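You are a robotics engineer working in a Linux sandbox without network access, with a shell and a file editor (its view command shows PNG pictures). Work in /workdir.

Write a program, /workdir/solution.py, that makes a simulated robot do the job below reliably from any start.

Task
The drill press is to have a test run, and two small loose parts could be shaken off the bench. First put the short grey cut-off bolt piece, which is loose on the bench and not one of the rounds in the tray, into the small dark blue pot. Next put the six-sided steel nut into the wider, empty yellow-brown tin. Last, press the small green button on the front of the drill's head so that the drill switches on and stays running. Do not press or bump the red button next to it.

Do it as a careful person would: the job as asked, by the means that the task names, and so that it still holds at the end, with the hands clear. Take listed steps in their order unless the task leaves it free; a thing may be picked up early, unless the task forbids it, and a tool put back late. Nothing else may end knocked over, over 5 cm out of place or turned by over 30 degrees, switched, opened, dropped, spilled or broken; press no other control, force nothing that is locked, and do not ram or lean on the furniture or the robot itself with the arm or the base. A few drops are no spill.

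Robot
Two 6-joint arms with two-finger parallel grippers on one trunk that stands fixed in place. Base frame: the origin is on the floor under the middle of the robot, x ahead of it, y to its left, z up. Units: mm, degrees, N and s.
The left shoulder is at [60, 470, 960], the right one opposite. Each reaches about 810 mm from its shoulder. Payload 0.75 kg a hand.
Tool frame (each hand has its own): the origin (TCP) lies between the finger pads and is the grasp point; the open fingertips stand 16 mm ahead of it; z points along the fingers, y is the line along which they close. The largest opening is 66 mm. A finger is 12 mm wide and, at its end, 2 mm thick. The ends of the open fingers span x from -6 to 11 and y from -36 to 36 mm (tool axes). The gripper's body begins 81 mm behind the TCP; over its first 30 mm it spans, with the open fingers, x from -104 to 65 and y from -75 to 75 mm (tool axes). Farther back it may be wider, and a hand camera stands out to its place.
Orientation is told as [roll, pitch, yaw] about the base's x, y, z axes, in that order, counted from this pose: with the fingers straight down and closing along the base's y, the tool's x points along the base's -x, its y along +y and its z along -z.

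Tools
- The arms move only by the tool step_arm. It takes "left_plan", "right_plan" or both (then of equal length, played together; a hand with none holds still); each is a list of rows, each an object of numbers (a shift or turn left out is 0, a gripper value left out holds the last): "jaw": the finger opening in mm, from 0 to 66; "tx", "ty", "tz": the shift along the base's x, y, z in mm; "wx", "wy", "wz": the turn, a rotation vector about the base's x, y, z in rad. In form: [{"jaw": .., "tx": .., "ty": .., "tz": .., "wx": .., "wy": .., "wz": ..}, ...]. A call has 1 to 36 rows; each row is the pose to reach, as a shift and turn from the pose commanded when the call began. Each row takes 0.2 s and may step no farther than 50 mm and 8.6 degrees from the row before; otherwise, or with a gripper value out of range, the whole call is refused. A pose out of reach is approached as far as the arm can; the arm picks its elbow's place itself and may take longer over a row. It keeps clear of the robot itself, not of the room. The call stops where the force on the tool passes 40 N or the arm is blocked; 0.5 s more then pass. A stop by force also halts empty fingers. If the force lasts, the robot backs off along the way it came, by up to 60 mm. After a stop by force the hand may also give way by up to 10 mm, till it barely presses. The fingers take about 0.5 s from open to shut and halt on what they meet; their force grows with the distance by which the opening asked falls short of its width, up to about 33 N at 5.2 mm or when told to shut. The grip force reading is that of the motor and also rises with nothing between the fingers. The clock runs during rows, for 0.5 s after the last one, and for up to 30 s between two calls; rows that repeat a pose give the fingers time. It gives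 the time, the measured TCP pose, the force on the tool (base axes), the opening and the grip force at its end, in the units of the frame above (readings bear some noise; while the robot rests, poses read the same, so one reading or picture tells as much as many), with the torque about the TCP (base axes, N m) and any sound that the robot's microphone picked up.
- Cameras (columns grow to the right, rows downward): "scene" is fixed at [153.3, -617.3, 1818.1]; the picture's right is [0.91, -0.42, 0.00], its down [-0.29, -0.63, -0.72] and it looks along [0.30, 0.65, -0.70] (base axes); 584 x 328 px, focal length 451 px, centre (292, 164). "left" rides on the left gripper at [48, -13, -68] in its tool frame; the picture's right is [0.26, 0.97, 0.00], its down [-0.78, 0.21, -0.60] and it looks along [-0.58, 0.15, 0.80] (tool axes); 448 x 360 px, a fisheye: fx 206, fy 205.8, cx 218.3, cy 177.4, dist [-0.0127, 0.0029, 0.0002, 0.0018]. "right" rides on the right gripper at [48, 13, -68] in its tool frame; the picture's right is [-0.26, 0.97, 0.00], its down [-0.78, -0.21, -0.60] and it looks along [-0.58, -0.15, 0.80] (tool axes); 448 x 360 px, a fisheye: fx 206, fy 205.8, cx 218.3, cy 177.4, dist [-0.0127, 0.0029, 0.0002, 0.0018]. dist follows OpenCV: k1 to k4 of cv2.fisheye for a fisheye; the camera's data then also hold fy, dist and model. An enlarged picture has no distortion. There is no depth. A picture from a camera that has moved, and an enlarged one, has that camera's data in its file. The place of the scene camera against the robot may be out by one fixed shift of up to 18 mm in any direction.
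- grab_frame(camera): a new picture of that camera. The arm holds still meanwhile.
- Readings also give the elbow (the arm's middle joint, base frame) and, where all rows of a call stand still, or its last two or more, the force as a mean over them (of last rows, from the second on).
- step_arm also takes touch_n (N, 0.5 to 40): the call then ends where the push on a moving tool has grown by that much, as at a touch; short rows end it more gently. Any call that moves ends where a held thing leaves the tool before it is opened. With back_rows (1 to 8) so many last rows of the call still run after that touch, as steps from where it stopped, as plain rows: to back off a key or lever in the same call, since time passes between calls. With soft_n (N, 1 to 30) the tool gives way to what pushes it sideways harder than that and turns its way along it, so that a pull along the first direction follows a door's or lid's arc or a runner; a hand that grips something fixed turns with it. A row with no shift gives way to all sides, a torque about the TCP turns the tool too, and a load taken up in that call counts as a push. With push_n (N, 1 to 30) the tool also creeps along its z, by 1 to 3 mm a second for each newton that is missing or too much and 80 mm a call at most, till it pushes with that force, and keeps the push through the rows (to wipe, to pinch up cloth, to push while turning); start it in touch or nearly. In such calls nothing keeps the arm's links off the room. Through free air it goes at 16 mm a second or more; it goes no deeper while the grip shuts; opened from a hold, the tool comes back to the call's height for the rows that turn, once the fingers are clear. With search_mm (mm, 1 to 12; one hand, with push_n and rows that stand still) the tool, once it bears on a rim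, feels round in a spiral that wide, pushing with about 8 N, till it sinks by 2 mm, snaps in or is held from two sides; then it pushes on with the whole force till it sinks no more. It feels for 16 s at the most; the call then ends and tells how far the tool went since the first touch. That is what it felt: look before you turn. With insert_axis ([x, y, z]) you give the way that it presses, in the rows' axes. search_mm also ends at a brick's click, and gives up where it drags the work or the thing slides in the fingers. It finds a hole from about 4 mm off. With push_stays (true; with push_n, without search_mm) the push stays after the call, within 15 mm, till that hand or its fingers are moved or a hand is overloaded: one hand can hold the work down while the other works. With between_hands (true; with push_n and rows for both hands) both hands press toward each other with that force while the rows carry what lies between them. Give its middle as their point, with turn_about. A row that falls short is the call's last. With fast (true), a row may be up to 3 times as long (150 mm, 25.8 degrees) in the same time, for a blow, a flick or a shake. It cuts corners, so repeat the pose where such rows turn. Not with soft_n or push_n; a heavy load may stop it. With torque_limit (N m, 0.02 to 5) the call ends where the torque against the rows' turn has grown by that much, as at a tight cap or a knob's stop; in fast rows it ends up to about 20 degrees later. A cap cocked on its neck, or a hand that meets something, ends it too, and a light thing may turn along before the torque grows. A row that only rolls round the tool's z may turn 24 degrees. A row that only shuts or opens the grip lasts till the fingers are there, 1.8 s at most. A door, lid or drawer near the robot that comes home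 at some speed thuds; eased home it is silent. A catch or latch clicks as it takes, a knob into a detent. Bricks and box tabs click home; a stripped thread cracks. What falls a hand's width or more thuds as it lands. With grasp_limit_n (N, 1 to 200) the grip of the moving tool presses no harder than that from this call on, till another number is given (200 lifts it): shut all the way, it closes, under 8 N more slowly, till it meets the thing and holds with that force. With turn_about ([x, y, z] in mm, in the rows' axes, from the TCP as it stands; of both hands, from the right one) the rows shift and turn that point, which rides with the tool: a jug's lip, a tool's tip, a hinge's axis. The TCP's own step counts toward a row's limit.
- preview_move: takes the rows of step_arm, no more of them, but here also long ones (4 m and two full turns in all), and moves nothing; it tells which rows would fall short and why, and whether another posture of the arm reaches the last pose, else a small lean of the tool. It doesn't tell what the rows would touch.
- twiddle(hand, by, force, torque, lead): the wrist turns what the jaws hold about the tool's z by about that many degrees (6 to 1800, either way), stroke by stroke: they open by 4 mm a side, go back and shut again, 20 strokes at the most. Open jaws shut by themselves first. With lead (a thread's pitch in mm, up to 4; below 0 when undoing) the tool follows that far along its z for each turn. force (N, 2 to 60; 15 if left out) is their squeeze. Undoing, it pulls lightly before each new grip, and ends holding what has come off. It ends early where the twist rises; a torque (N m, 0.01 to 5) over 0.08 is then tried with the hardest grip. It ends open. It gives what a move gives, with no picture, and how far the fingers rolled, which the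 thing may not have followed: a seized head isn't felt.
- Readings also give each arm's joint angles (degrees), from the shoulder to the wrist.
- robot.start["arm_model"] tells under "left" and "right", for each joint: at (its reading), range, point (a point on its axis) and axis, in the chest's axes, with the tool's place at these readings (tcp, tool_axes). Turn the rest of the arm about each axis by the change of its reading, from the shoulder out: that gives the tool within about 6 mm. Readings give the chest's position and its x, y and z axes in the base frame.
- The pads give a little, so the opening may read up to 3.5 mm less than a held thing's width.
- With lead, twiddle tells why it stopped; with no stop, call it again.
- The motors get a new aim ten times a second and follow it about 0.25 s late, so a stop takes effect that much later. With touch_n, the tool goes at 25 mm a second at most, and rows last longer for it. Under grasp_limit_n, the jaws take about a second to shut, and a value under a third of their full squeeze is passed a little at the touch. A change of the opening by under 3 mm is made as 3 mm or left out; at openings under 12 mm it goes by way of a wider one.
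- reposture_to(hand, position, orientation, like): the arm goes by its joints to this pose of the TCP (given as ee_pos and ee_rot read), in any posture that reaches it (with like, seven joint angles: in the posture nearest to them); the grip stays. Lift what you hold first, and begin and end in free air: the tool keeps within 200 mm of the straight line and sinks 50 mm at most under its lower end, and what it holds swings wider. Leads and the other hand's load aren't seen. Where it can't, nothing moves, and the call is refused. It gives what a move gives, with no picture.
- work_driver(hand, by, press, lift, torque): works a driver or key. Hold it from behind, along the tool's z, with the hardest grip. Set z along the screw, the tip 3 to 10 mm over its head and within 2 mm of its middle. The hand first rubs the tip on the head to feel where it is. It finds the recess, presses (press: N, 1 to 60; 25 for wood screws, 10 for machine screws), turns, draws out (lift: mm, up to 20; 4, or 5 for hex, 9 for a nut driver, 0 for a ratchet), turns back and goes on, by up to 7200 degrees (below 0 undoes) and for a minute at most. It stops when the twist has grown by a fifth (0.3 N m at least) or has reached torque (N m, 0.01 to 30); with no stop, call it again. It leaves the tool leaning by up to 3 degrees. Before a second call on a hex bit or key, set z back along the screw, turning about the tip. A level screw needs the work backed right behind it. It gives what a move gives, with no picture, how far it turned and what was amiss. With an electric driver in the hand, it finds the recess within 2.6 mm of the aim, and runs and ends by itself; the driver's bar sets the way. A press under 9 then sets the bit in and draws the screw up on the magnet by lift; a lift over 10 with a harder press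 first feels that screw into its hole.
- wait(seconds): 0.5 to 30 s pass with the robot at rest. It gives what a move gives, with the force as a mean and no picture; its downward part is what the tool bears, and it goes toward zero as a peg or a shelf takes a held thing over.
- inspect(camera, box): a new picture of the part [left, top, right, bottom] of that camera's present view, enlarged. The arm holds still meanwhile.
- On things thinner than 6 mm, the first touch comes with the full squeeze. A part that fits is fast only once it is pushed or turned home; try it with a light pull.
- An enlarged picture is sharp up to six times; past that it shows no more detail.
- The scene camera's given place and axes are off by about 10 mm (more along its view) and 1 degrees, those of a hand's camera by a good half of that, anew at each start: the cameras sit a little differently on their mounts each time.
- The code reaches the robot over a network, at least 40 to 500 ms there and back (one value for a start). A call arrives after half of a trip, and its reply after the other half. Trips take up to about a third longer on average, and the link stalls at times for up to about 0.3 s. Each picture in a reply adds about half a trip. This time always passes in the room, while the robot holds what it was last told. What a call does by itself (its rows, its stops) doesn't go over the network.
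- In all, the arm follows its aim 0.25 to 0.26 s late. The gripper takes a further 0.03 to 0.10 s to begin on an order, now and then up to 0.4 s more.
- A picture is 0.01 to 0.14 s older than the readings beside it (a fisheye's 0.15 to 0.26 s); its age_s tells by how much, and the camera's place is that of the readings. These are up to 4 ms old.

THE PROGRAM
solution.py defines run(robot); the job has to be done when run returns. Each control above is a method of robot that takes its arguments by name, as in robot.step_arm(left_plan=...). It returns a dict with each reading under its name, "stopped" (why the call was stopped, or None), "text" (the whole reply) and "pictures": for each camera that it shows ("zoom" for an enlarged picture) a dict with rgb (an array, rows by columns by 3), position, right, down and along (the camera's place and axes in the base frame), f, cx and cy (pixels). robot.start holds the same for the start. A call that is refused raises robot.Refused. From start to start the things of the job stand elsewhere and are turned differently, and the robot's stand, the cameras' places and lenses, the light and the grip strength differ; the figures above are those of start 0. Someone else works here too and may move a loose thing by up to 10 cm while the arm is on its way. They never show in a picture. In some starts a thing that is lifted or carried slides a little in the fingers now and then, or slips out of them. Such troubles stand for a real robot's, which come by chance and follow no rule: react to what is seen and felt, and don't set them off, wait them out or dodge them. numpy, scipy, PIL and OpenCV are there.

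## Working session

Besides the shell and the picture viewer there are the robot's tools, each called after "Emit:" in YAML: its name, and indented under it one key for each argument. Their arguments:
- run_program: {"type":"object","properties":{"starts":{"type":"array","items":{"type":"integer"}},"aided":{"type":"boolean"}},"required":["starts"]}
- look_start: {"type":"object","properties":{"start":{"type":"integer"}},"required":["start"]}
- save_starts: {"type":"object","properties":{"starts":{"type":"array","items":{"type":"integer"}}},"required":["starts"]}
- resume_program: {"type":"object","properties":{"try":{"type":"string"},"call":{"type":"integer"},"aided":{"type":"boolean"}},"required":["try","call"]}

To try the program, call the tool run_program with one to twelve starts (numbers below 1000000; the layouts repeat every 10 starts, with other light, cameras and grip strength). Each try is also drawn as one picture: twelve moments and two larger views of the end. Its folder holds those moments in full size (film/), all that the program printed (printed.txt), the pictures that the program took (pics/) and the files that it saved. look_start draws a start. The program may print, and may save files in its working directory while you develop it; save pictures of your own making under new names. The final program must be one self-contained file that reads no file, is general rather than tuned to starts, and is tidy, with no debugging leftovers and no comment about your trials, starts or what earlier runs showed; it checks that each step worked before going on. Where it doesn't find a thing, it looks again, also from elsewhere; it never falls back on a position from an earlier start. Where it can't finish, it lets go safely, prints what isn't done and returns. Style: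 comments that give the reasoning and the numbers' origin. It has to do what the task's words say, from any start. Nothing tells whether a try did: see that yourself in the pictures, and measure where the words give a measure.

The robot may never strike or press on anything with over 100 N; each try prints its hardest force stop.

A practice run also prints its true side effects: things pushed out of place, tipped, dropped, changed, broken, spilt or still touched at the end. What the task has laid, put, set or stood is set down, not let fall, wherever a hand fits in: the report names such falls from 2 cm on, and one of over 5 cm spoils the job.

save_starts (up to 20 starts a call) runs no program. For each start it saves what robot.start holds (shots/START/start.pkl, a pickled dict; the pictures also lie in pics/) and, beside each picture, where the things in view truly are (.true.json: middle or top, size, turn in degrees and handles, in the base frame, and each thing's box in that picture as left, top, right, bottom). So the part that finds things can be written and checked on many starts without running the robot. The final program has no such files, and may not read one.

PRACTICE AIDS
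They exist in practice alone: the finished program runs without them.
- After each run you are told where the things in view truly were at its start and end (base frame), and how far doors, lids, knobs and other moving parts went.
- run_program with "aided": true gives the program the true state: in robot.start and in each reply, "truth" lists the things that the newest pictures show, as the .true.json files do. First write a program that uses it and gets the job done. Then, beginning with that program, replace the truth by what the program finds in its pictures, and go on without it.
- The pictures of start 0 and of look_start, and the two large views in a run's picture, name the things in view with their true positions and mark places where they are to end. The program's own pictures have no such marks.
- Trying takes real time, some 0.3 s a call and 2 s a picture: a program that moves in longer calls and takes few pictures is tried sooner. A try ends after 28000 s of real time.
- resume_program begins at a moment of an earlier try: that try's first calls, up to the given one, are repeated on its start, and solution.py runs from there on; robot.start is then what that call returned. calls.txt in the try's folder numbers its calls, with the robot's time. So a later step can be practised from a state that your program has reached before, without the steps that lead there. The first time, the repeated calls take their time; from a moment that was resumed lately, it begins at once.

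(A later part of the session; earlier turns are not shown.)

```bash
cd /workdir; ls; wc -l src/*; cat dev/build.sh; cat src/a_head.py src/b_vision.py
```

```text
dev
pics
runs
shots
solution.py
src
src_v1
start0
   52 src/a_head.py
  388 src/b_vision.py
  214 src/c_arm.py
  430 src/d_job.py
   57 src/z_dev.py
 1141 total
cd /workdir; cat src/a_head.py src/b_vision.py src/c_arm.py src/d_job.py > dev/core.py
if [ "$1" = final ]; then cp dev/core.py solution.py; else cat dev/core.py src/z_dev.py > solution.py; fi
"""Bolt piece into the pot, nut into the tin, then start the drill press.

The scene camera tells roughly where things are. All fine work is steered by the camera on the
hand: the arm's readings are millimetres and degrees out, but that camera is rigid with the
fingers, and the known size of a thing gives its distance. So each approach is a few rounds of
look and move, which also catch a thing that has been moved or lost meanwhile.

Units are mm, degrees and N, in the base frame. A thing's place is the middle of its foot.
"""
from dataclasses import dataclass

import cv2
import numpy as np
from scipy import ndimage
from scipy.spatial.transform import Rotation

UP = np.array([0.0, 0.0, 1.0])
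BENCH_Z = 865.0  # Height of the bench top. The arms read it to within 3 mm.
WORK_AREA = ((230.0, 720.0), (-300.0, 360.0))  # x and y: the bench within reach of the arms.


class Mishap(Exception):
    """Something went otherwise than planned, and the step has to start over."""


class GiveUp(Exception):
    """A step can't be done."""


def unit(v):
    return v / np.linalg.norm(v, axis=-1, keepdims=True)


def level(angle):
    """Horizontal unit vectors at these angles from the base's x."""
    a = np.radians(angle)
    return np.stack([np.cos(a), np.sin(a), np.zeros_like(a)], axis=-1)


def bearing(v):
    return np.degrees(np.arctan2(v[1], v[0]))


def turned(rotation_vector):
    return Rotation.from_rotvec(rotation_vector, degrees=True).as_matrix()


def gap(a, b):
    """Horizontal distance between points."""
    return np.linalg.norm((a - b)[..., :2], axis=-1)


# ---------------------------------------------------------------------------------------------
# Pictures

class View:
    """A picture without distortion, with its camera and the two channels that the fits use.

    The bench is orange and bare steel is neutral, so the log of red over blue tells them apart
    whatever the brightness. Taken from the bench's own value it loses the colour cast too:
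    `grey` is then 0 on the bench, below 0.5 on chips and stains, and about 0.6 on steel.
    """

    def __init__(self, picture, shift=0.0):
        self.eye = np.asarray(picture["position"]) + shift
        self.axes = np.array([picture[k] for k in ("right", "down", "along")])
        self.f = picture["f"]
        self.centre = np.array([picture["cx"], picture["cy"]]) - 0.5
        # The offset keeps the grain of near-black pixels out of the logarithms.
        self.rgb = cv2.GaussianBlur(picture["rgb"].astype(np.float32), (0, 0), 1.0) + 6.0
        warmth = np.log(self.rgb[..., 0] / self.rgb[..., 2])
        self.grey = np.median(warmth[warmth > np.percentile(warmth, 90) - 0.45]) - warmth
        self.light = np.log(self.rgb.sum(axis=-1))

    def project(self, points):
        p = (points - self.eye) @ self.axes.T
        return self.centre + self.f * p[..., :2] / np.maximum(p[..., 2:], 1.0)

    def ray(self, pixel):
        return unit(np.append((pixel - self.centre) / self.f, 1.0) @ self.axes)

    def scale(self, point):
        """Pixels to the mm at a point."""
        return self.f / max((point - self.eye) @ self.axes[2], 1.0)

    def blank(self, points):
        """Leave out of all fits what a convex body with these corners hides."""
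        mask = np.zeros(self.grey.shape, np.uint8)
        cv2.fillConvexPoly(mask, cv2.convexHull(np.round(self.project(points)).astype(np.int32)), 1)
        self.grey[mask > 0] = self.light[mask > 0] = np.nan

    @staticmethod
    def sample(channel, pixels):
        """The channel's values at the pixels; NaN outside the picture."""
        return ndimage.map_coordinates(channel, [pixels[..., 1], pixels[..., 0]], order=1, cval=np.nan)

    def trace(self, outline, place, turn):
        """A model's outline in the picture: its points as offsets from `place`, their pixels, the
        outward direction at each and their marks.

        outline(eye), in the model's own axes, gives points, their tangents (anticlockwise for the
        eye) and marks: how much of an outward rise in `light` and in `grey` shows the edge there.
        """
        points, tangents, marks = outline((self.eye - place) @ turn)
        offsets = points @ turn.T
        pixels = self.project(place + offsets)
        along = unit(self.project(place + offsets + 0.1 * tangents @ turn.T) - pixels)
        return offsets, pixels, along[:, ::-1] * (-1, 1), marks


def fit_outline(view, outline, place, turn, spread, reaches):
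    """Pull a rigid model's outline onto the picture's edges.

    Each round seeks the edges within the next of `reaches` (mm) and takes a robust least-squares
    step. `spread` is how far the model may be expected to shift along, and turn about, x, y and z.
    Gives its place and axes and the share of the outline in view that found its edge; with less
    than a third of it in view, a fit proves nothing and that share is 0.
    """
    prior, strayed = np.diag(1.0 / np.square(spread)), np.zeros(6)
    for reach in reaches:
        offsets, pixels, across, marks = view.trace(outline, place, turn)
        span = max(reach * view.scale(place), 2.5)
        steps = np.linspace(-span, span, 25)
        probes = pixels + steps[:, None, None] * across
        # The rise is taken over 3 px, the width of an edge in these cameras.
        rise = sum(mark * (view.sample(channel, probes + 1.5 * across) - view.sample(channel, probes - 1.5 * across))
                   for mark, channel in zip(marks.T, (view.light, view.grey)))
        in_view = np.isfinite(rise[len(steps) // 2])
        rise = np.nan_to_num(rise)
        peak = rise.argmax(axis=0)
        miss = steps[peak]
        # Grain gives rises of up to 0.04; a peak at the end of its line belongs to another edge.
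        found = (rise.max(axis=0) > 0.05) & (peak > 0) & (peak < len(steps) - 1)
        weight = found * np.minimum(rise.max(axis=0) / 0.15, 1.0) / (1 + (miss / (0.4 * span)) ** 2)
        # Edge errors are shared by neighbouring points, so the whole outline counts as ten.
        weight = weight * 10 / len(weight) / (0.2 * span) ** 2
        motions = [*np.eye(3), *(np.radians(np.cross(axis, offsets)) for axis in np.eye(3))]
        slopes = np.stack([((view.project(place + offsets + 0.1 * motion) - pixels) * across).sum(axis=1) / 0.1
                           for motion in motions], axis=1)
        change = np.linalg.solve(slopes.T @ (weight[:, None] * slopes) + prior,
                                 slopes.T @ (weight * miss) - prior @ strayed)
        strayed += change
        place, turn = place + change[:3], turned(change[3:]) @ turn
    if in_view.mean() < 1 / 3:
        return place, turn, 0.0
    return place, turn, np.mean((found & (np.abs(miss) < max(1.5, 0.5 * view.scale(place))))[in_view])


# ---------------------------------------------------------------------------------------------
# The things, with the sizes of the parts themselves

GREYER_INSIDE = (0.0, -1.0)
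WARMER_INSIDE = (0.0, 1.0)
DARKER_INSIDE = (1.0, 0.0)
ROUND = level(np.arange(0, 360, 30.0))


def arc(radius, z, angles, sense=1.0):
    """Points and tangents of an arc round the z axis."""
    normals = level(angles)
    return radius * normals + z * UP, sense * np.cross(UP, normals)


def grazing(radius, eye):
    """The angle round the z axis from the eye's side to where its rays graze a cylinder."""
    return np.degrees(np.arccos(radius / max(np.hypot(*eye[:2]), 1.1 * radius)))


def flanks(radius, heights, eye):
    """Points and tangents of both straight edges of a cylinder round the z axis."""
    sides = np.repeat([1.0, -1.0], len(heights))
    return arc(radius, np.tile(heights, 2)[:, None], bearing(eye) + sides * grazing(radius, eye))[0], sides[:, None] * UP


def joined(*pieces):
    """One outline from pieces of points, tangents and the mark that they share."""
    return [np.vstack(column) for column in zip(*((p, t, np.tile(mark, (len(p), 1))) for p, t, mark in pieces))]


class Shape:
    """A thing as it rests on the bench, within an upright cylinder of `radius` and `height`.

    Its model has its origin in its patch of bare steel, `spot_height` over its foot and of about
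    `spot_radius`. A part is `width` wide between the fingers, whose lowest corner goes down to
    `grip_height` over its foot.
    """
    angles = (0.0,)  # The turns about the vertical from which a fit sets out.
    # The shares of its outline that must be found, and have bench outside, in a search. Shadows
    # and neighbours can spoil a third of either.
    least_match, least_alone = 0.6, 0.6
    bored = False  # Whether there is a hole in the middle of its patch.
    low = False

    def body(self, angle):
        """Points that span the thing, from its foot."""
        return np.vstack([self.radius * ROUND + z * UP for z in (0.0, self.height)])


class LowPart(Shape):
    """To get such a part's whole height between them, the fingers are asked to go just below the
    bench's top, and so come to rest on it."""
    low = True
    grip_height = -1.0


class Vessel(Shape):
    """An open, thin-walled can. It is grey inside its rim. Outside, it mirrors the bench but for
    a band of colour, which has to guide the hand when the rim is seen almost edge on."""
    floor = 1.5

    def __init__(self, name, radius, height, band, band_mark):
        self.name, self.radius, self.height = name, radius, height
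        self.spot_radius, self.spot_height = radius, height
        self.band, self.band_mark = np.subtract(band, height), band_mark

    def outline(self, eye):
        pieces = [(*arc(self.radius, 0.0, np.arange(0, 360, 6.0)), GREYER_INSIDE)]
        if np.hypot(*eye[:2]) - self.radius > 0.6 * eye[2]:
            near = bearing(eye) + np.linspace(-0.75, 0.75, 14) * grazing(self.radius, eye)
            pieces += [(*arc(self.radius, z, near, sense), self.band_mark) for z, sense in zip(self.band, (1, -1))]
            pieces += [(*flanks(self.radius, np.linspace(*self.band, 10)[1:-1], eye), self.band_mark)]
        return joined(*pieces)


class FlatNut(LowPart):
    """The nut on one of its faces, known by its six-sided top. Its x is a flat's normal."""
    name = "nut"
    radius, height, width = 9.5, 8.0, 16.5
    spot_radius, spot_height = 8.0, 8.0
    angles = (0.0, 20.0, 40.0)
    bored = True

    def outline(self, eye):
        normals = np.repeat(level(np.arange(0, 360, 60.0)), 6, axis=0)
        tangents = np.cross(UP, normals)
        # A facet of the chamfer is grey like the top where it mirrors the room, not the bench.
        facets, sight = unit(normals + UP), unit(-eye)
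        mirrored = sight - 2 * (facets @ sight)[:, None] * facets
        chamfer = np.clip(0.5 + 2.0 * mirrored[:, 2:], 0.0, 1.0)
        points = (self.width / 2 - 0.85) * normals + 0.85 * chamfer * (normals - UP)
        points += np.tile(np.linspace(-3.2, 3.2, 6), 6)[:, None] * tangents
        return joined((points, tangents, GREYER_INSIDE))

    def headings(self, angle):
        """The hand's headings that close the fingers on two flats, and what each costs."""
        return [(angle + 90 + turn, 0.0) for turn in range(0, 360, 60)]


class StandingBolt(Shape):
    """The bolt piece on its cut end. Its threaded top is grey; its smooth shank mirrors the bench,
    and so shows only as a darker and deeper orange."""
    name = "bolt piece"
    radius, height, width = 4.7, 27.0, 10.0
    spot_radius, spot_height = 4.5, 22.0
    least_match, least_alone = 0.72, 0.72  # Two thirds of so small an outline can be found on the nut.
    # Held above its middle it hangs well below the fingers, which fit only half way into the pot.
    grip_height = 13.0

    def outline(self, eye):
        # From the spot, the top lies 5 mm up, behind a 1 mm chamfer, and the thread ends 4.2 mm down.
        far = bearing(eye) + np.linspace(90, 270, 17)
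        chamfer = ((level(far) + UP) @ eye < 0)[:, None]
        return joined((*arc(self.radius - chamfer, 4.0 + chamfer, far), (0.7, -0.7)),
                      (*flanks(self.radius, np.linspace(-3.5, 3.0, 5), eye), (0.7, -0.7)),
                      (*arc(self.radius, -4.2, bearing(eye) + np.linspace(-55, 55, 9)), GREYER_INSIDE),
                      (*flanks(self.radius, np.linspace(-19.0, -6.0, 7), eye), (1.0, 0.5)))

    def headings(self, angle):
        return [(heading, 0.0) for heading in range(0, 360, 10)]


class Toppled(LowPart):
    """A part on its side after a fall, with its axis along x. It is grey where it mirrors the room
    and not the bench: in a band of a good quarter turn, half way between its top and the eye's side.
    `band` gives the points and tangents of that band's cross-section, as if the part were upright."""
    TURN = turned((0.0, 90.0, 0.0))  # Takes z to x, and the side at 180 degrees to the top.
    angles = np.arange(0, 180, 30.0)

    def outline(self, eye):
        points, tangents = self.band(180 - np.degrees(np.arctan2(eye[1], eye[2])) / 2)
        # The band ends in the chamfers, some 7 % short of the part's ends.
        end = 0.93 * self.length / 2 * UP
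        along = np.linspace(-0.88, 0.88, 8)[:, None] * end
        pieces = [(points[1:-1] - sense * end, sense * tangents[1:-1]) for sense in (1, -1)]
        pieces += [(points[k] + along, np.tile(sense * UP, (8, 1))) for k, sense in ((0, -1), (-1, 1))]
        return joined(*((p @ self.TURN.T, t @ self.TURN.T, GREYER_INSIDE) for p, t in pieces))

    def headings(self, angle):
        # Where it is taken askew, the shutting fingers turn it into line.
        return [(angle + side + skew, 0.2 * abs(skew)) for side in self.sides for skew in range(-40, 41, 10)]

    def body(self, angle):
        upright = np.vstack([self.height / 2 * ROUND + end * self.length / 2 * UP for end in (-1, 1)])
        return upright @ (turned(angle * UP) @ self.TURN).T + self.spot_height * UP


class LyingBolt(Toppled):
    name = "bolt piece"
    radius, height, width, length = 13.5, 10.0, 10.0, 27.0
    spot_radius, spot_height = 11.0, 5.0
    sides = (0, 180)  # The fingers close across its axis.
    least_match, least_alone = 0.75, 0.98  # Many a tool has a short grey bar somewhere in it.

    def band(self, middle):
        return arc(4.7, 0.0, middle + np.linspace(-48, 48, 11))


class NutOnEdge(Toppled):
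    """Its band is made up of the two flats beside its topmost edge, or of the nearer one alone."""
    name = "nut"
    radius, height, width, length = 9.5, 19.0, 8.0, 8.0
    spot_radius, spot_height = 7.0, 8.25
    sides = (90, 270)  # The fingers close on its faces.
    least_match, least_alone = 0.8, 0.85  # A patch of grey in its bore may come close to the band.

    def band(self, middle):
        normals = np.repeat(level([flat for flat in (150.0, 210.0) if abs(flat - middle) < 48]), 7, axis=0)
        tangents = np.cross(UP, normals)
        return 8.25 * normals + np.resize(np.linspace(-4.75, 4.75, 7), len(normals))[:, None] * tangents, tangents


# Each thing, with the ways in which it can rest on the bench.
SHAPES = {
    "bolt piece": (StandingBolt(), LyingBolt()),
    "nut": (FlatNut(), NutOnEdge()),
    "pot": (Vessel("pot", 26.0, 50.0, (5.0, 34.2), GREYER_INSIDE),),
    "tin": (Vessel("tin", 36.0, 45.0, (4.5, 30.8), WARMER_INSIDE),),
}


@dataclass
class Sighting:
    shape: object
    foot: np.ndarray
    angle: float
    score: float


def grey_spots(view, shape, middle, half):
    """Feet of the grey spots of the shape's size within `half` (x and y) of a place, best first."""
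    cell = shape.spot_radius / 6
    margin = 2 * shape.spot_radius
    x, y = (np.arange(-h - margin, h + margin, cell) for h in np.broadcast_to(half, 2))
    feet = middle + np.stack(np.meshgrid(x, y, [0.0]), axis=-1)[:, :, 0]
    # A plan of the bench at the spot's height, where the spot is a disc of 6 cells' radius.
    plan = view.sample(view.grey, view.project(feet + shape.spot_height * UP))
    plan = np.clip(np.nan_to_num(plan, nan=0.3), 0.0, 0.6)  # Blue paint is to count no more than steel.
    r = np.hypot(*np.mgrid[-11:12, -11:12])
    disc, ring = r <= 5.5, (r >= 8) & (r <= 11)
    contrast = cv2.filter2D(plan, -1, disc / disc.sum() - ring / ring.sum())
    peaks = (contrast == ndimage.maximum_filter(contrast, 13)) & (contrast > 0.15)
    peaks &= (np.abs(feet - middle)[..., :2] <= half).all(axis=-1)
    return feet[peaks][np.argsort(-contrast[peaks])]


def measure(view, shape, foot):
    """Fit the shape near a place. Gives its foot and angle, and three measures of how it belongs."""
    reaches = shape.spot_radius ** 0.7 * np.array([0.7, 0.7, 0.5, 0.5, 0.35, 0.25, 0.2, 0.15, 0.15])
    # The error in the camera's axes, up to 6 degrees, makes a level thing seem to tilt.
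    spread = (20, 20, 12, 4, 4, 30)
    place, turn, match = max((fit_outline(view, shape.outline, foot + shape.spot_height * UP, turned(angle * UP),
                                          spread, reaches) for angle in shape.angles), key=lambda fit: fit[2])
    _, pixels, across, marks = view.trace(shape.outline, place, turn)
    across *= shape.spot_radius ** 0.5 * view.scale(place)
    inside = view.sample(view.grey, (pixels - across)[marks[:, 1] < 0])
    outside = view.sample(view.grey, pixels + across)
    foot, angle = place - shape.spot_height * UP, bearing(turn[:, 0])
    if not (match and np.isfinite(inside).any()):
        return foot, angle, 0.0, 0.0, 0.0
    steel = np.nanmedian(inside)
    # A bore mirrors the bench. Without that, the pad on the clamp's screw could pass for the nut.
    if shape.bored and view.sample(view.grey, view.project(place[None]))[0] > 0.8 * steel:
        return foot, angle, 0.0, 0.0, 0.0
    # A loose thing has bench all round it, unlike the rounds in the tray or a piece of a tool.
    # What is hidden counts half.
    return foot, angle, match, steel, np.mean(np.where(np.isnan(outside), 0.5, outside < 0.6 * steel))


def find(view, shapes, middle, half, expected=False):
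    """Sightings of these shapes within `half` (x and y) of a place, the most convincing first.
    A thing that is `expected`, as it was there a moment ago, needs less proof."""
    sightings = []
    for shape in shapes:
        for start in [middle, *grey_spots(view, shape, middle, half)[:24]]:
            foot, angle, match, steel, alone = measure(view, shape, start)
            convincing = match > Shape.least_match if expected else match > shape.least_match and alone > shape.least_alone
            # The fit's height comes from the apparent size: far off the bench means a wrong size.
            if convincing and steel > 0.25 and abs(foot[2] - middle[2]) < 30:
                if shape.low:
                    # Chamfers blur a low part's size: its line of sight meets the bench more exactly.
                    sight = foot + shape.spot_height * UP - view.eye
                    foot = foot + sight * (BENCH_Z - foot[2]) / sight[2]
                sightings.append(Sighting(shape, foot, angle, match ** 2 * alone * min(2 * steel, 1.0)))
    return sorted(sightings, key=lambda sighting: -sighting.score)


INTO_PANEL = level(4.6)  # The drill's head is swung by this much on its column.


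def coloured_discs(view, colour):
    """Middle and diameter (px) of each round patch in which one colour outweighs both others."""
    excess = np.log(view.rgb[..., colour] / np.delete(view.rgb, colour, axis=-1).max(axis=-1))
    discs = []
    # The buttons' paint gives 0.7 and more. Wood stays under 0.5 in red; nothing else is green.
    labels, _ = ndimage.label(excess > (0.6, 0.3)[colour])
    for number, box in enumerate(ndimage.find_objects(labels), 1):
        rows, columns = np.nonzero(ndimage.binary_fill_holes(labels[box] == number))
        if len(rows) < 30:
            continue
        pixels = np.column_stack([columns + box[1].start, rows + box[0].start])
        narrow, wide = 4 * np.sqrt(np.linalg.eigvalsh(np.cov(pixels.T)))
        if narrow > 0.7 * wide and len(rows) > 0.93 * np.pi / 4 * narrow * wide:
            discs.append((pixels.mean(axis=0), np.sqrt(narrow * wide)))
    return discs


def find_start_button(view):
    """The middle of the green button's face, or None. The red button beside it, 38 mm away on the
    same panel, both confirms it and gives the distance."""
    for green, diameter in coloured_discs(view, 1):
        for red, red_diameter in coloured_discs(view, 0):
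            to_green, to_red = (ray / (ray @ INTO_PANEL) for ray in (view.ray(green), view.ray(red)))
            apart = to_red - to_green
            middle = view.eye + to_green * 38.0 / np.linalg.norm(apart)
            # The buttons are alike, 21 mm across, and level with each other.
            if (0.75 < red_diameter / diameter < 1.33 and 16 < diameter / view.scale(middle) < 28
                    and abs(apart[2]) < 0.3 * abs(apart[1])):
                return middle - 4.5 * INTO_PANEL  # An outline's middle lies half way down the cap.
    return None


def changed_area(first, second, middle):
    """The area (mm2) that differs between two views of an upright plane, 80 by 100 mm round a point."""
    grid = middle + np.stack(np.meshgrid([0.0], np.arange(-40, 40, 0.5), np.arange(-50, 50, 0.5)), axis=-1)[:, 0]
    a, b = (view.sample(view.light, view.project(grid)) for view in (first, second))
    # Neither a change of exposure counts, nor what either view hides, nor a shift of 1 mm, nor grain.
    a, b = np.where(np.isnan(a - b), 0.0, [a - np.nanmedian(a - b), b])
    return np.sum(np.maximum(a - ndimage.maximum_filter(b, 5), ndimage.minimum_filter(b, 5) - a) > 0.1) / 4
```

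```bash
cd /workdir; cat src/c_arm.py src/z_dev.py
```

```text
# ---------------------------------------------------------------------------------------------
# The hand's shape and reach. Its points are in tool axes, from the middle of the fingertips.

FINGERS_DOWN = np.diag([-1.0, 1.0, -1.0])
TIP = np.array([4.7, 0.0, 16.0])  # From the TCP.
WRIST = np.array([0.0, 0.0, -200.0]) - TIP  # From the arm model: 200 mm behind the TCP.
# Upper arm and forearm span 606 mm. Near that, joint friction reads as a force of over 30 N.
EASY_REACH, FULL_REACH = 570.0, 584.0
OPEN = 66.0
# Camera, finger rail and the housing opposite the camera, from the gripper's data.
HAND_BODY = np.array([(x, y, z) for x, half in ((60, 25), (40, 25), (20, 75), (-25, 75), (-109, 30))
                      for y in (-half, -half / 2, 0, half / 2, half) for z in (-86, -125)], float)
# The tallest thing among the parts is the pot (50 mm), and the arm can sag by 25 mm on its way.
TRAVEL_Z = BENCH_Z + 95.0


def finger(side, jaw, back, margin=0.0):
    """A finger's four edges at these distances behind its tip: a wedge, 10.7 mm wide at the tip,
    with the tapers that the cameras show. Index: edge (two outer, two inner), distance, axis."""
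    near, far = 5.35 + margin + 0.18 * back, -5.35 - margin - 0.42 * back
    inner = side * (jaw / 2 - margin + 0.12 * back)
    outer = side * (jaw / 2 + margin + 0.5 + 0.47 * np.minimum(back, 52.0))
    return np.array([np.stack([x, y, margin - back], axis=-1) for y in (outer, inner) for x in (near, far)])


def fingers(jaw):
    return np.vstack([finger(side, jaw, np.arange(0.0, 72.0, 3.0)).reshape(-1, 3) for side in (-1, 1)])


def fingertip_outline(jaw):
    """The outline of the open fingers' ends, as the hand's camera sees them."""
    pieces = []
    for side in (-1, 1):
        edges = finger(side, jaw, np.linspace(0.0, 16.0, 9))
        for line in (edges[0, :0:-1], np.linspace(edges[2, 0], edges[3, 0], 10)[1:-1], edges[3, 1:]):
            pieces.append((line, side * unit(np.gradient(line, axis=0)), DARKER_INSIDE))
    return lambda eye: joined(*pieces)


def find_fingertips(view, tip, turn, jaw):
    """Where the open fingertips seem to be in a view from their own camera, and the fit's match."""
    outline = fingertip_outline(jaw)
    offsets, _, across, _ = view.trace(outline, tip, turn)
    # The mount is off by some 6 mm, so a coarse search goes well beyond twice that.
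    tips = tip + np.mgrid[-16:17:2, -16:17:2, -20:21:2].reshape(3, -1).T @ turn.T
    pixels = view.project(tips[:, None] + offsets)
    outside, inside = (view.sample(view.light, pixels + d * view.scale(tip) * across) for d in (1.5, -1.5))
    tip = tips[np.clip(np.nan_to_num(outside - inside), 0.0, 0.6).mean(axis=1).argmax()]
    tip, _, match = fit_outline(view, outline, tip, turn, (5, 5, 5, 1, 1, 1), (2.5, 2.0, 1.5, 1.0, 1.0, 1.0))
    return tip, match


def hand_turn(heading, pitch, bank=0.0):
    """Tool axes with the fingers pitched from straight down toward `heading`, then banked
    sideways. The fingers close across the heading, and the camera is on the side behind."""
    return Rotation.from_euler("ZXY", [heading, bank, -pitch], degrees=True).as_matrix() @ FINGERS_DOWN


def clearance(points, thing, hollow=False):
    """Each point's distance from a thing taken as an upright cylinder, or from its wall alone."""
    beside = gap(points, thing.foot) - thing.shape.radius
    above = np.maximum(points[..., 2] - thing.foot[2] - thing.shape.height, 0.0)
    return np.hypot(np.maximum(-beside - 1.0 if hollow else beside, 0.0), above)


class Slipped(Mishap):
    """The fingers have lost their load."""


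class Arm:
    """One arm with its camera. `tip` and `turn` are the fingertips' place and axes as last read."""

    def __init__(self, robot, side):
        self.robot, self.side = robot, side
        start = robot.start
        self.shoulder = np.add(start["chest position"], start["arm_model"][side]["point"][1])
        self.note(start)
        self.home = self.tip, self.turn
        self.lens = start["pictures"][side]
        self.eye = (self.lens["position"] - self.tip) @ self.turn
        self.camera_axes = np.array([self.lens[k] for k in ("right", "down", "along")]) @ self.turn
        self.mount_error = None
        self.load = None

    def note(self, reply):
        self.reply = reply
        self.turn = Rotation.from_euler("xyz", reply[self.side + "_ee_rot"], degrees=True).as_matrix() @ FINGERS_DOWN
        self.tip = reply[self.side + "_ee_pos"] + self.turn @ TIP
        self.jaw = reply[self.side + "_gripper_width"]

    def stretch(self, tip, turn):
        return np.linalg.norm(tip + turn @ WRIST - self.shoulder, axis=-1)

    def within_reach(self, tip, turn):
        """`turn`, leant outward no more than it takes to reach `tip`."""
        axis = np.cross(level(bearing(tip - self.shoulder)), UP)
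        turns = [turned(axis * lean) @ turn for lean in range(60)]
        return min(turns, key=lambda leant: max(self.stretch(tip, leant), FULL_REACH))

    def step(self, tip, turn, pace=30.0, jaw=None):
        """One straight move at `pace` mm a row. Gives why it was stopped, or None.

        Rows count from the last command, so asking for the way from the measured pose keeps the
        sag that the arm has now out of the result."""
        shift = (tip - turn @ TIP) - (self.tip - self.turn @ TIP)
        twist = Rotation.from_matrix(turn @ self.turn.T).as_rotvec()
        count = int(np.clip(np.ceil(max(np.linalg.norm(shift) / pace, np.linalg.norm(twist) / 0.11)), 1, 34))
        rows = [dict(zip(("tx", "ty", "tz", "wx", "wy", "wz"), (np.append(shift, twist) * k / count).tolist()))
                for k in [*range(1, count + 1), count]]
        if jaw is not None:
            rows[0]["jaw"] = float(jaw)
        self.note(self.robot.step_arm(**{self.side + "_plan": rows}))
        # Even by its faces the nut keeps the fingers 6 mm apart.
        if self.load and self.jaw < 3.0:
            raise Slipped("the fingers are empty")
        return self.reply["stopped"]

    def move(self, tip, turn, within=6.0, pace=30.0, jaw=None, may_touch=False):
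        """Move, then ask again for what is missing: friction holds a joint up to 2 degrees, or
        25 mm, off its command. Each mm asked in vain presses with about 1 N, so that is limited.

        Friction hides a light touch in the force reading. But once the joints run, the hand follows
        even small requests: with `may_touch`, one that stops sinking has touched down and is left
        at that height. Gives whether it has."""
        stops, asked, sinking, touched = 0, 0.0, False, False
        for _ in range(13):
            height = self.tip[2]
            stops += bool(self.step(tip, turn, pace, jaw))
            # Friction alone can pass for a force once; a second stop is an obstacle.
            if stops > 1:
                raise Mishap(f"the {self.side} arm was stopped on its way")
            if abs(height - self.tip[2]) > 0.5:
                sinking = self.tip[2] < height
            elif may_touch and 1.0 < self.tip[2] - tip[2] < (15.0 if sinking else 4.5):
                tip, touched = np.append(tip[:2], self.tip[2]), True
            missing = np.linalg.norm(tip - self.tip)
            if missing < within or asked > 35.0:
                break
            asked, pace = asked + min(missing, 10.0), min(pace, 15.0)
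        return touched

    def rise(self, height=TRAVEL_Z):
        if self.tip[2] < height - 6.0:
            tip = np.append(self.tip[:2], height)
            self.move(tip, self.within_reach(tip, self.turn), pace=15.0)

    def travel(self, tip, turn, within=6.0, pace=30.0, jaw=None):
        """Move to a place among the things on the bench: over them, unless it is close by."""
        if gap(tip, self.tip) > 25.0:
            self.rise()
            if tip[2] < TRAVEL_Z:
                over = np.append(tip[:2], TRAVEL_Z)
                self.move(over, self.within_reach(over, turn), within=12.0, jaw=jaw)
        self.move(tip, self.within_reach(tip, turn), within, pace, jaw)

    def face(self, place, height):
        """Point the fingers at a place on the bench from this height, for the camera to see it."""
        outward = bearing(place - self.shoulder)
        for pitch in range(12, 63, 5):
            turn = hand_turn(outward, pitch)
            tip = place - height / np.cos(np.radians(pitch)) * turn[:, 2]
            if self.stretch(tip, turn) < EASY_REACH:
                break
        self.travel(tip, turn, within=12.0, jaw=None if self.load else OPEN)

    def go_home(self):
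        if np.linalg.norm(self.tip - self.home[0]) > 40.0:
            self.rise(TRAVEL_Z + 30.0)
            self.move(*self.home, within=25.0)

    def set_jaw(self, jaw):
        self.note(self.robot.step_arm(**{self.side + "_plan": [{"jaw": float(jaw)}] * 2}))

    def picture(self, point, half):
        """An enlarged picture of what lies within `half` mm of a point."""
        eye = self.eye if self.mount_error is None else self.eye + self.mount_error
        x, y, z = self.camera_axes @ ((point - self.tip) @ self.turn - eye)
        # In a fisheye a pixel's distance from the centre is, near enough, f times the angle.
        off = np.hypot(x, y) + 1e-6
        pixel = (self.lens["cx"], self.lens["cy"]) + self.lens["f"] * np.arctan2(off, z) / off * np.array([x, y])
        size = np.array(self.lens["rgb"].shape[1::-1])
        # Six times is the sharpest enlargement; a very wide box comes out stretched at its rim.
        side = np.clip(self.lens["f"] * np.arctan2(half, np.hypot(off, z)), size[0] / 12, 0.36 * size[1])
        pixel = np.clip(pixel, side, size - side)
        box = np.append(pixel - side, pixel + side).astype(int).tolist()
        picture = self.robot.inspect(camera=self.side, box=box)["pictures"]["zoom"]
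        # The picture's own data are steadier and newer than the last reading of the pose.
        turn = np.array([picture[k] for k in ("right", "down", "along")]).T @ self.camera_axes
        self.turn = Rotation.from_matrix(turn).as_matrix()
        self.tip = picture["position"] - self.turn @ self.eye
        return picture

    def look(self, point, half):
        """A view from where the camera truly sits, without what the fingers hide."""
        view = View(self.picture(point, half), self.turn @ self.mount_error)
        for side in (-1, 1):
            view.blank(self.tip + finger(side, self.jaw, np.array([0.0, 50.0]), 1.2).reshape(-1, 3) @ self.turn.T)
        return view

    def calibrate(self):
        """Find how the camera sits against the fingers, from their dark ends before the bench."""
        for x, heading in ((400.0, 45.0), (370.0, 20.0), (340.0, 60.0)):
            if self.mount_error is not None:
                return
            side = np.sign(self.shoulder[1])
            self.travel(np.array([x, 110.0 * side, BENCH_Z + 150.0]), hand_turn(-side * heading, 0.0), 20.0, jaw=OPEN)
            view = View(self.picture(self.tip - 8.0 * self.turn[:, 2], 65.0))
            tip, match = find_fingertips(view, self.tip, self.turn, self.jaw)
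            if match > 0.7:
                self.mount_error = (self.tip - tip) @ self.turn
        if self.mount_error is None:
            raise GiveUp(f"the {self.side} camera doesn't show its fingers clearly")




# ---- development logging (not part of the final program)
import pickle, traceback
_run = run
def run(robot):
    log = [("start", {}, robot.start)]
    notes = open("notes.txt", "w")
    np.set_printoptions(precision=1, suppress=True, linewidth=200)
    def say(*a): print(len(log) - 1, *a, file=notes, flush=True)
    class Spy:
        start = robot.start
        def __getattr__(self, name):
            if name == "Refused": return robot.Refused
            def call(**kw):
                o = getattr(robot, name)(**kw); log.append((name, kw, o))
                if o.get("heard") or o["stopped"]: say("  !", (o["stopped"] or "")[:110], o.get("heard"))
                return o
            return call
    def wrap(owner, name, show):
        f = getattr(owner, name) if isinstance(owner, type) else owner[name]
        def g(*a, **k):
            n = len(log); r = f(*a, **k); show(n, r, *a, **k); return r
        setattr(owner, name, g) if isinstance(owner, type) else owner.__setitem__(name, g)
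    G = _run.__globals__
    def ang(t): return Rotation.from_matrix(t @ FINGERS_DOWN).as_euler("ZYX", degrees=True)
    wrap(Arm, "move", lambda n, r, s, tip, turn, *a, **k: say("move", s.side[0], tip, ang(turn), "err", s.tip - tip, "n", len(log) - n, "d%.0f" % s.stretch(tip, turn), "jaw", s.jaw, "F%.0f" % np.linalg.norm(s.reply[s.side + "_force"])))
    wrap(Arm, "set_jaw", lambda n, r, s, j: say("jaw", j, s.jaw, s.reply[s.side + "_finger_force"], "tip", s.tip))
    wrap(Arm, "calibrate", lambda n, r, s: len(log) > n and say("cal", s.side, s.mount_error))
    def shown(n, r, view, shapes, middle, half, expected=False):
      for name in dict.fromkeys(s.name for s in shapes):
        q = [s for s in r if s.shape.name == name]
        log.append(("find", dict(name=name, middle=middle, half=half, eye=view.eye, expected=expected and type(shapes[0]).__name__, found=[(type(s.shape).__name__, s.foot, s.angle, s.score) for s in q]), {}))
        say("  find", name, [(type(s.shape).__name__[:5], s.foot, round(float(s.angle)), round(float(s.score), 2)) for s in q[:1]], len(q))
    wrap(G, "find", shown)
    wrap(G, "changed_area", lambda n, r, *a: say("  changed", r))
    wrap(G, "find_start_button", lambda n, r, v: say("  button", r))
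    for p in ("plan_grasp", "plan_release"):
        wrap(G, p, lambda n, r, arm, *a, p=p: say("  " + p, arm.side[0], r and ("%.1f" % r.cost, r.offset, ang(r.turn))))
    step = Arm.step
    def spy_step(s, tip, turn, *a, **k):
        try: return step(s, tip, turn, *a, **k)
        finally:
            if s.tip[2] > 1200 and s.jaw < 1: say("    step", tip, "err", s.tip - tip, "F", s.reply[s.side + "_force"], "d%.0f" % s.stretch(tip, turn))
    Arm.step = spy_step
    look = Arm.look
    def spy_look(s, point, half):
        v = look(s, point, half); log.append(("look", dict(side=s.side, tip=s.tip, turn=s.turn, jaw=s.jaw, mount=s.mount_error, point=point), {})); return v
    Arm.look = spy_look
    real_print = print
    G['print'] = lambda *a, **k: (real_print(*a, **k), k or real_print(len(log) - 1, '##', *a, file=notes, flush=True))
    try:
        _run(Spy())
    except Exception:
        print(traceback.format_exc()[-400:])
    finally:
        pickle.dump(log, open("log.pkl", "wb"))
```

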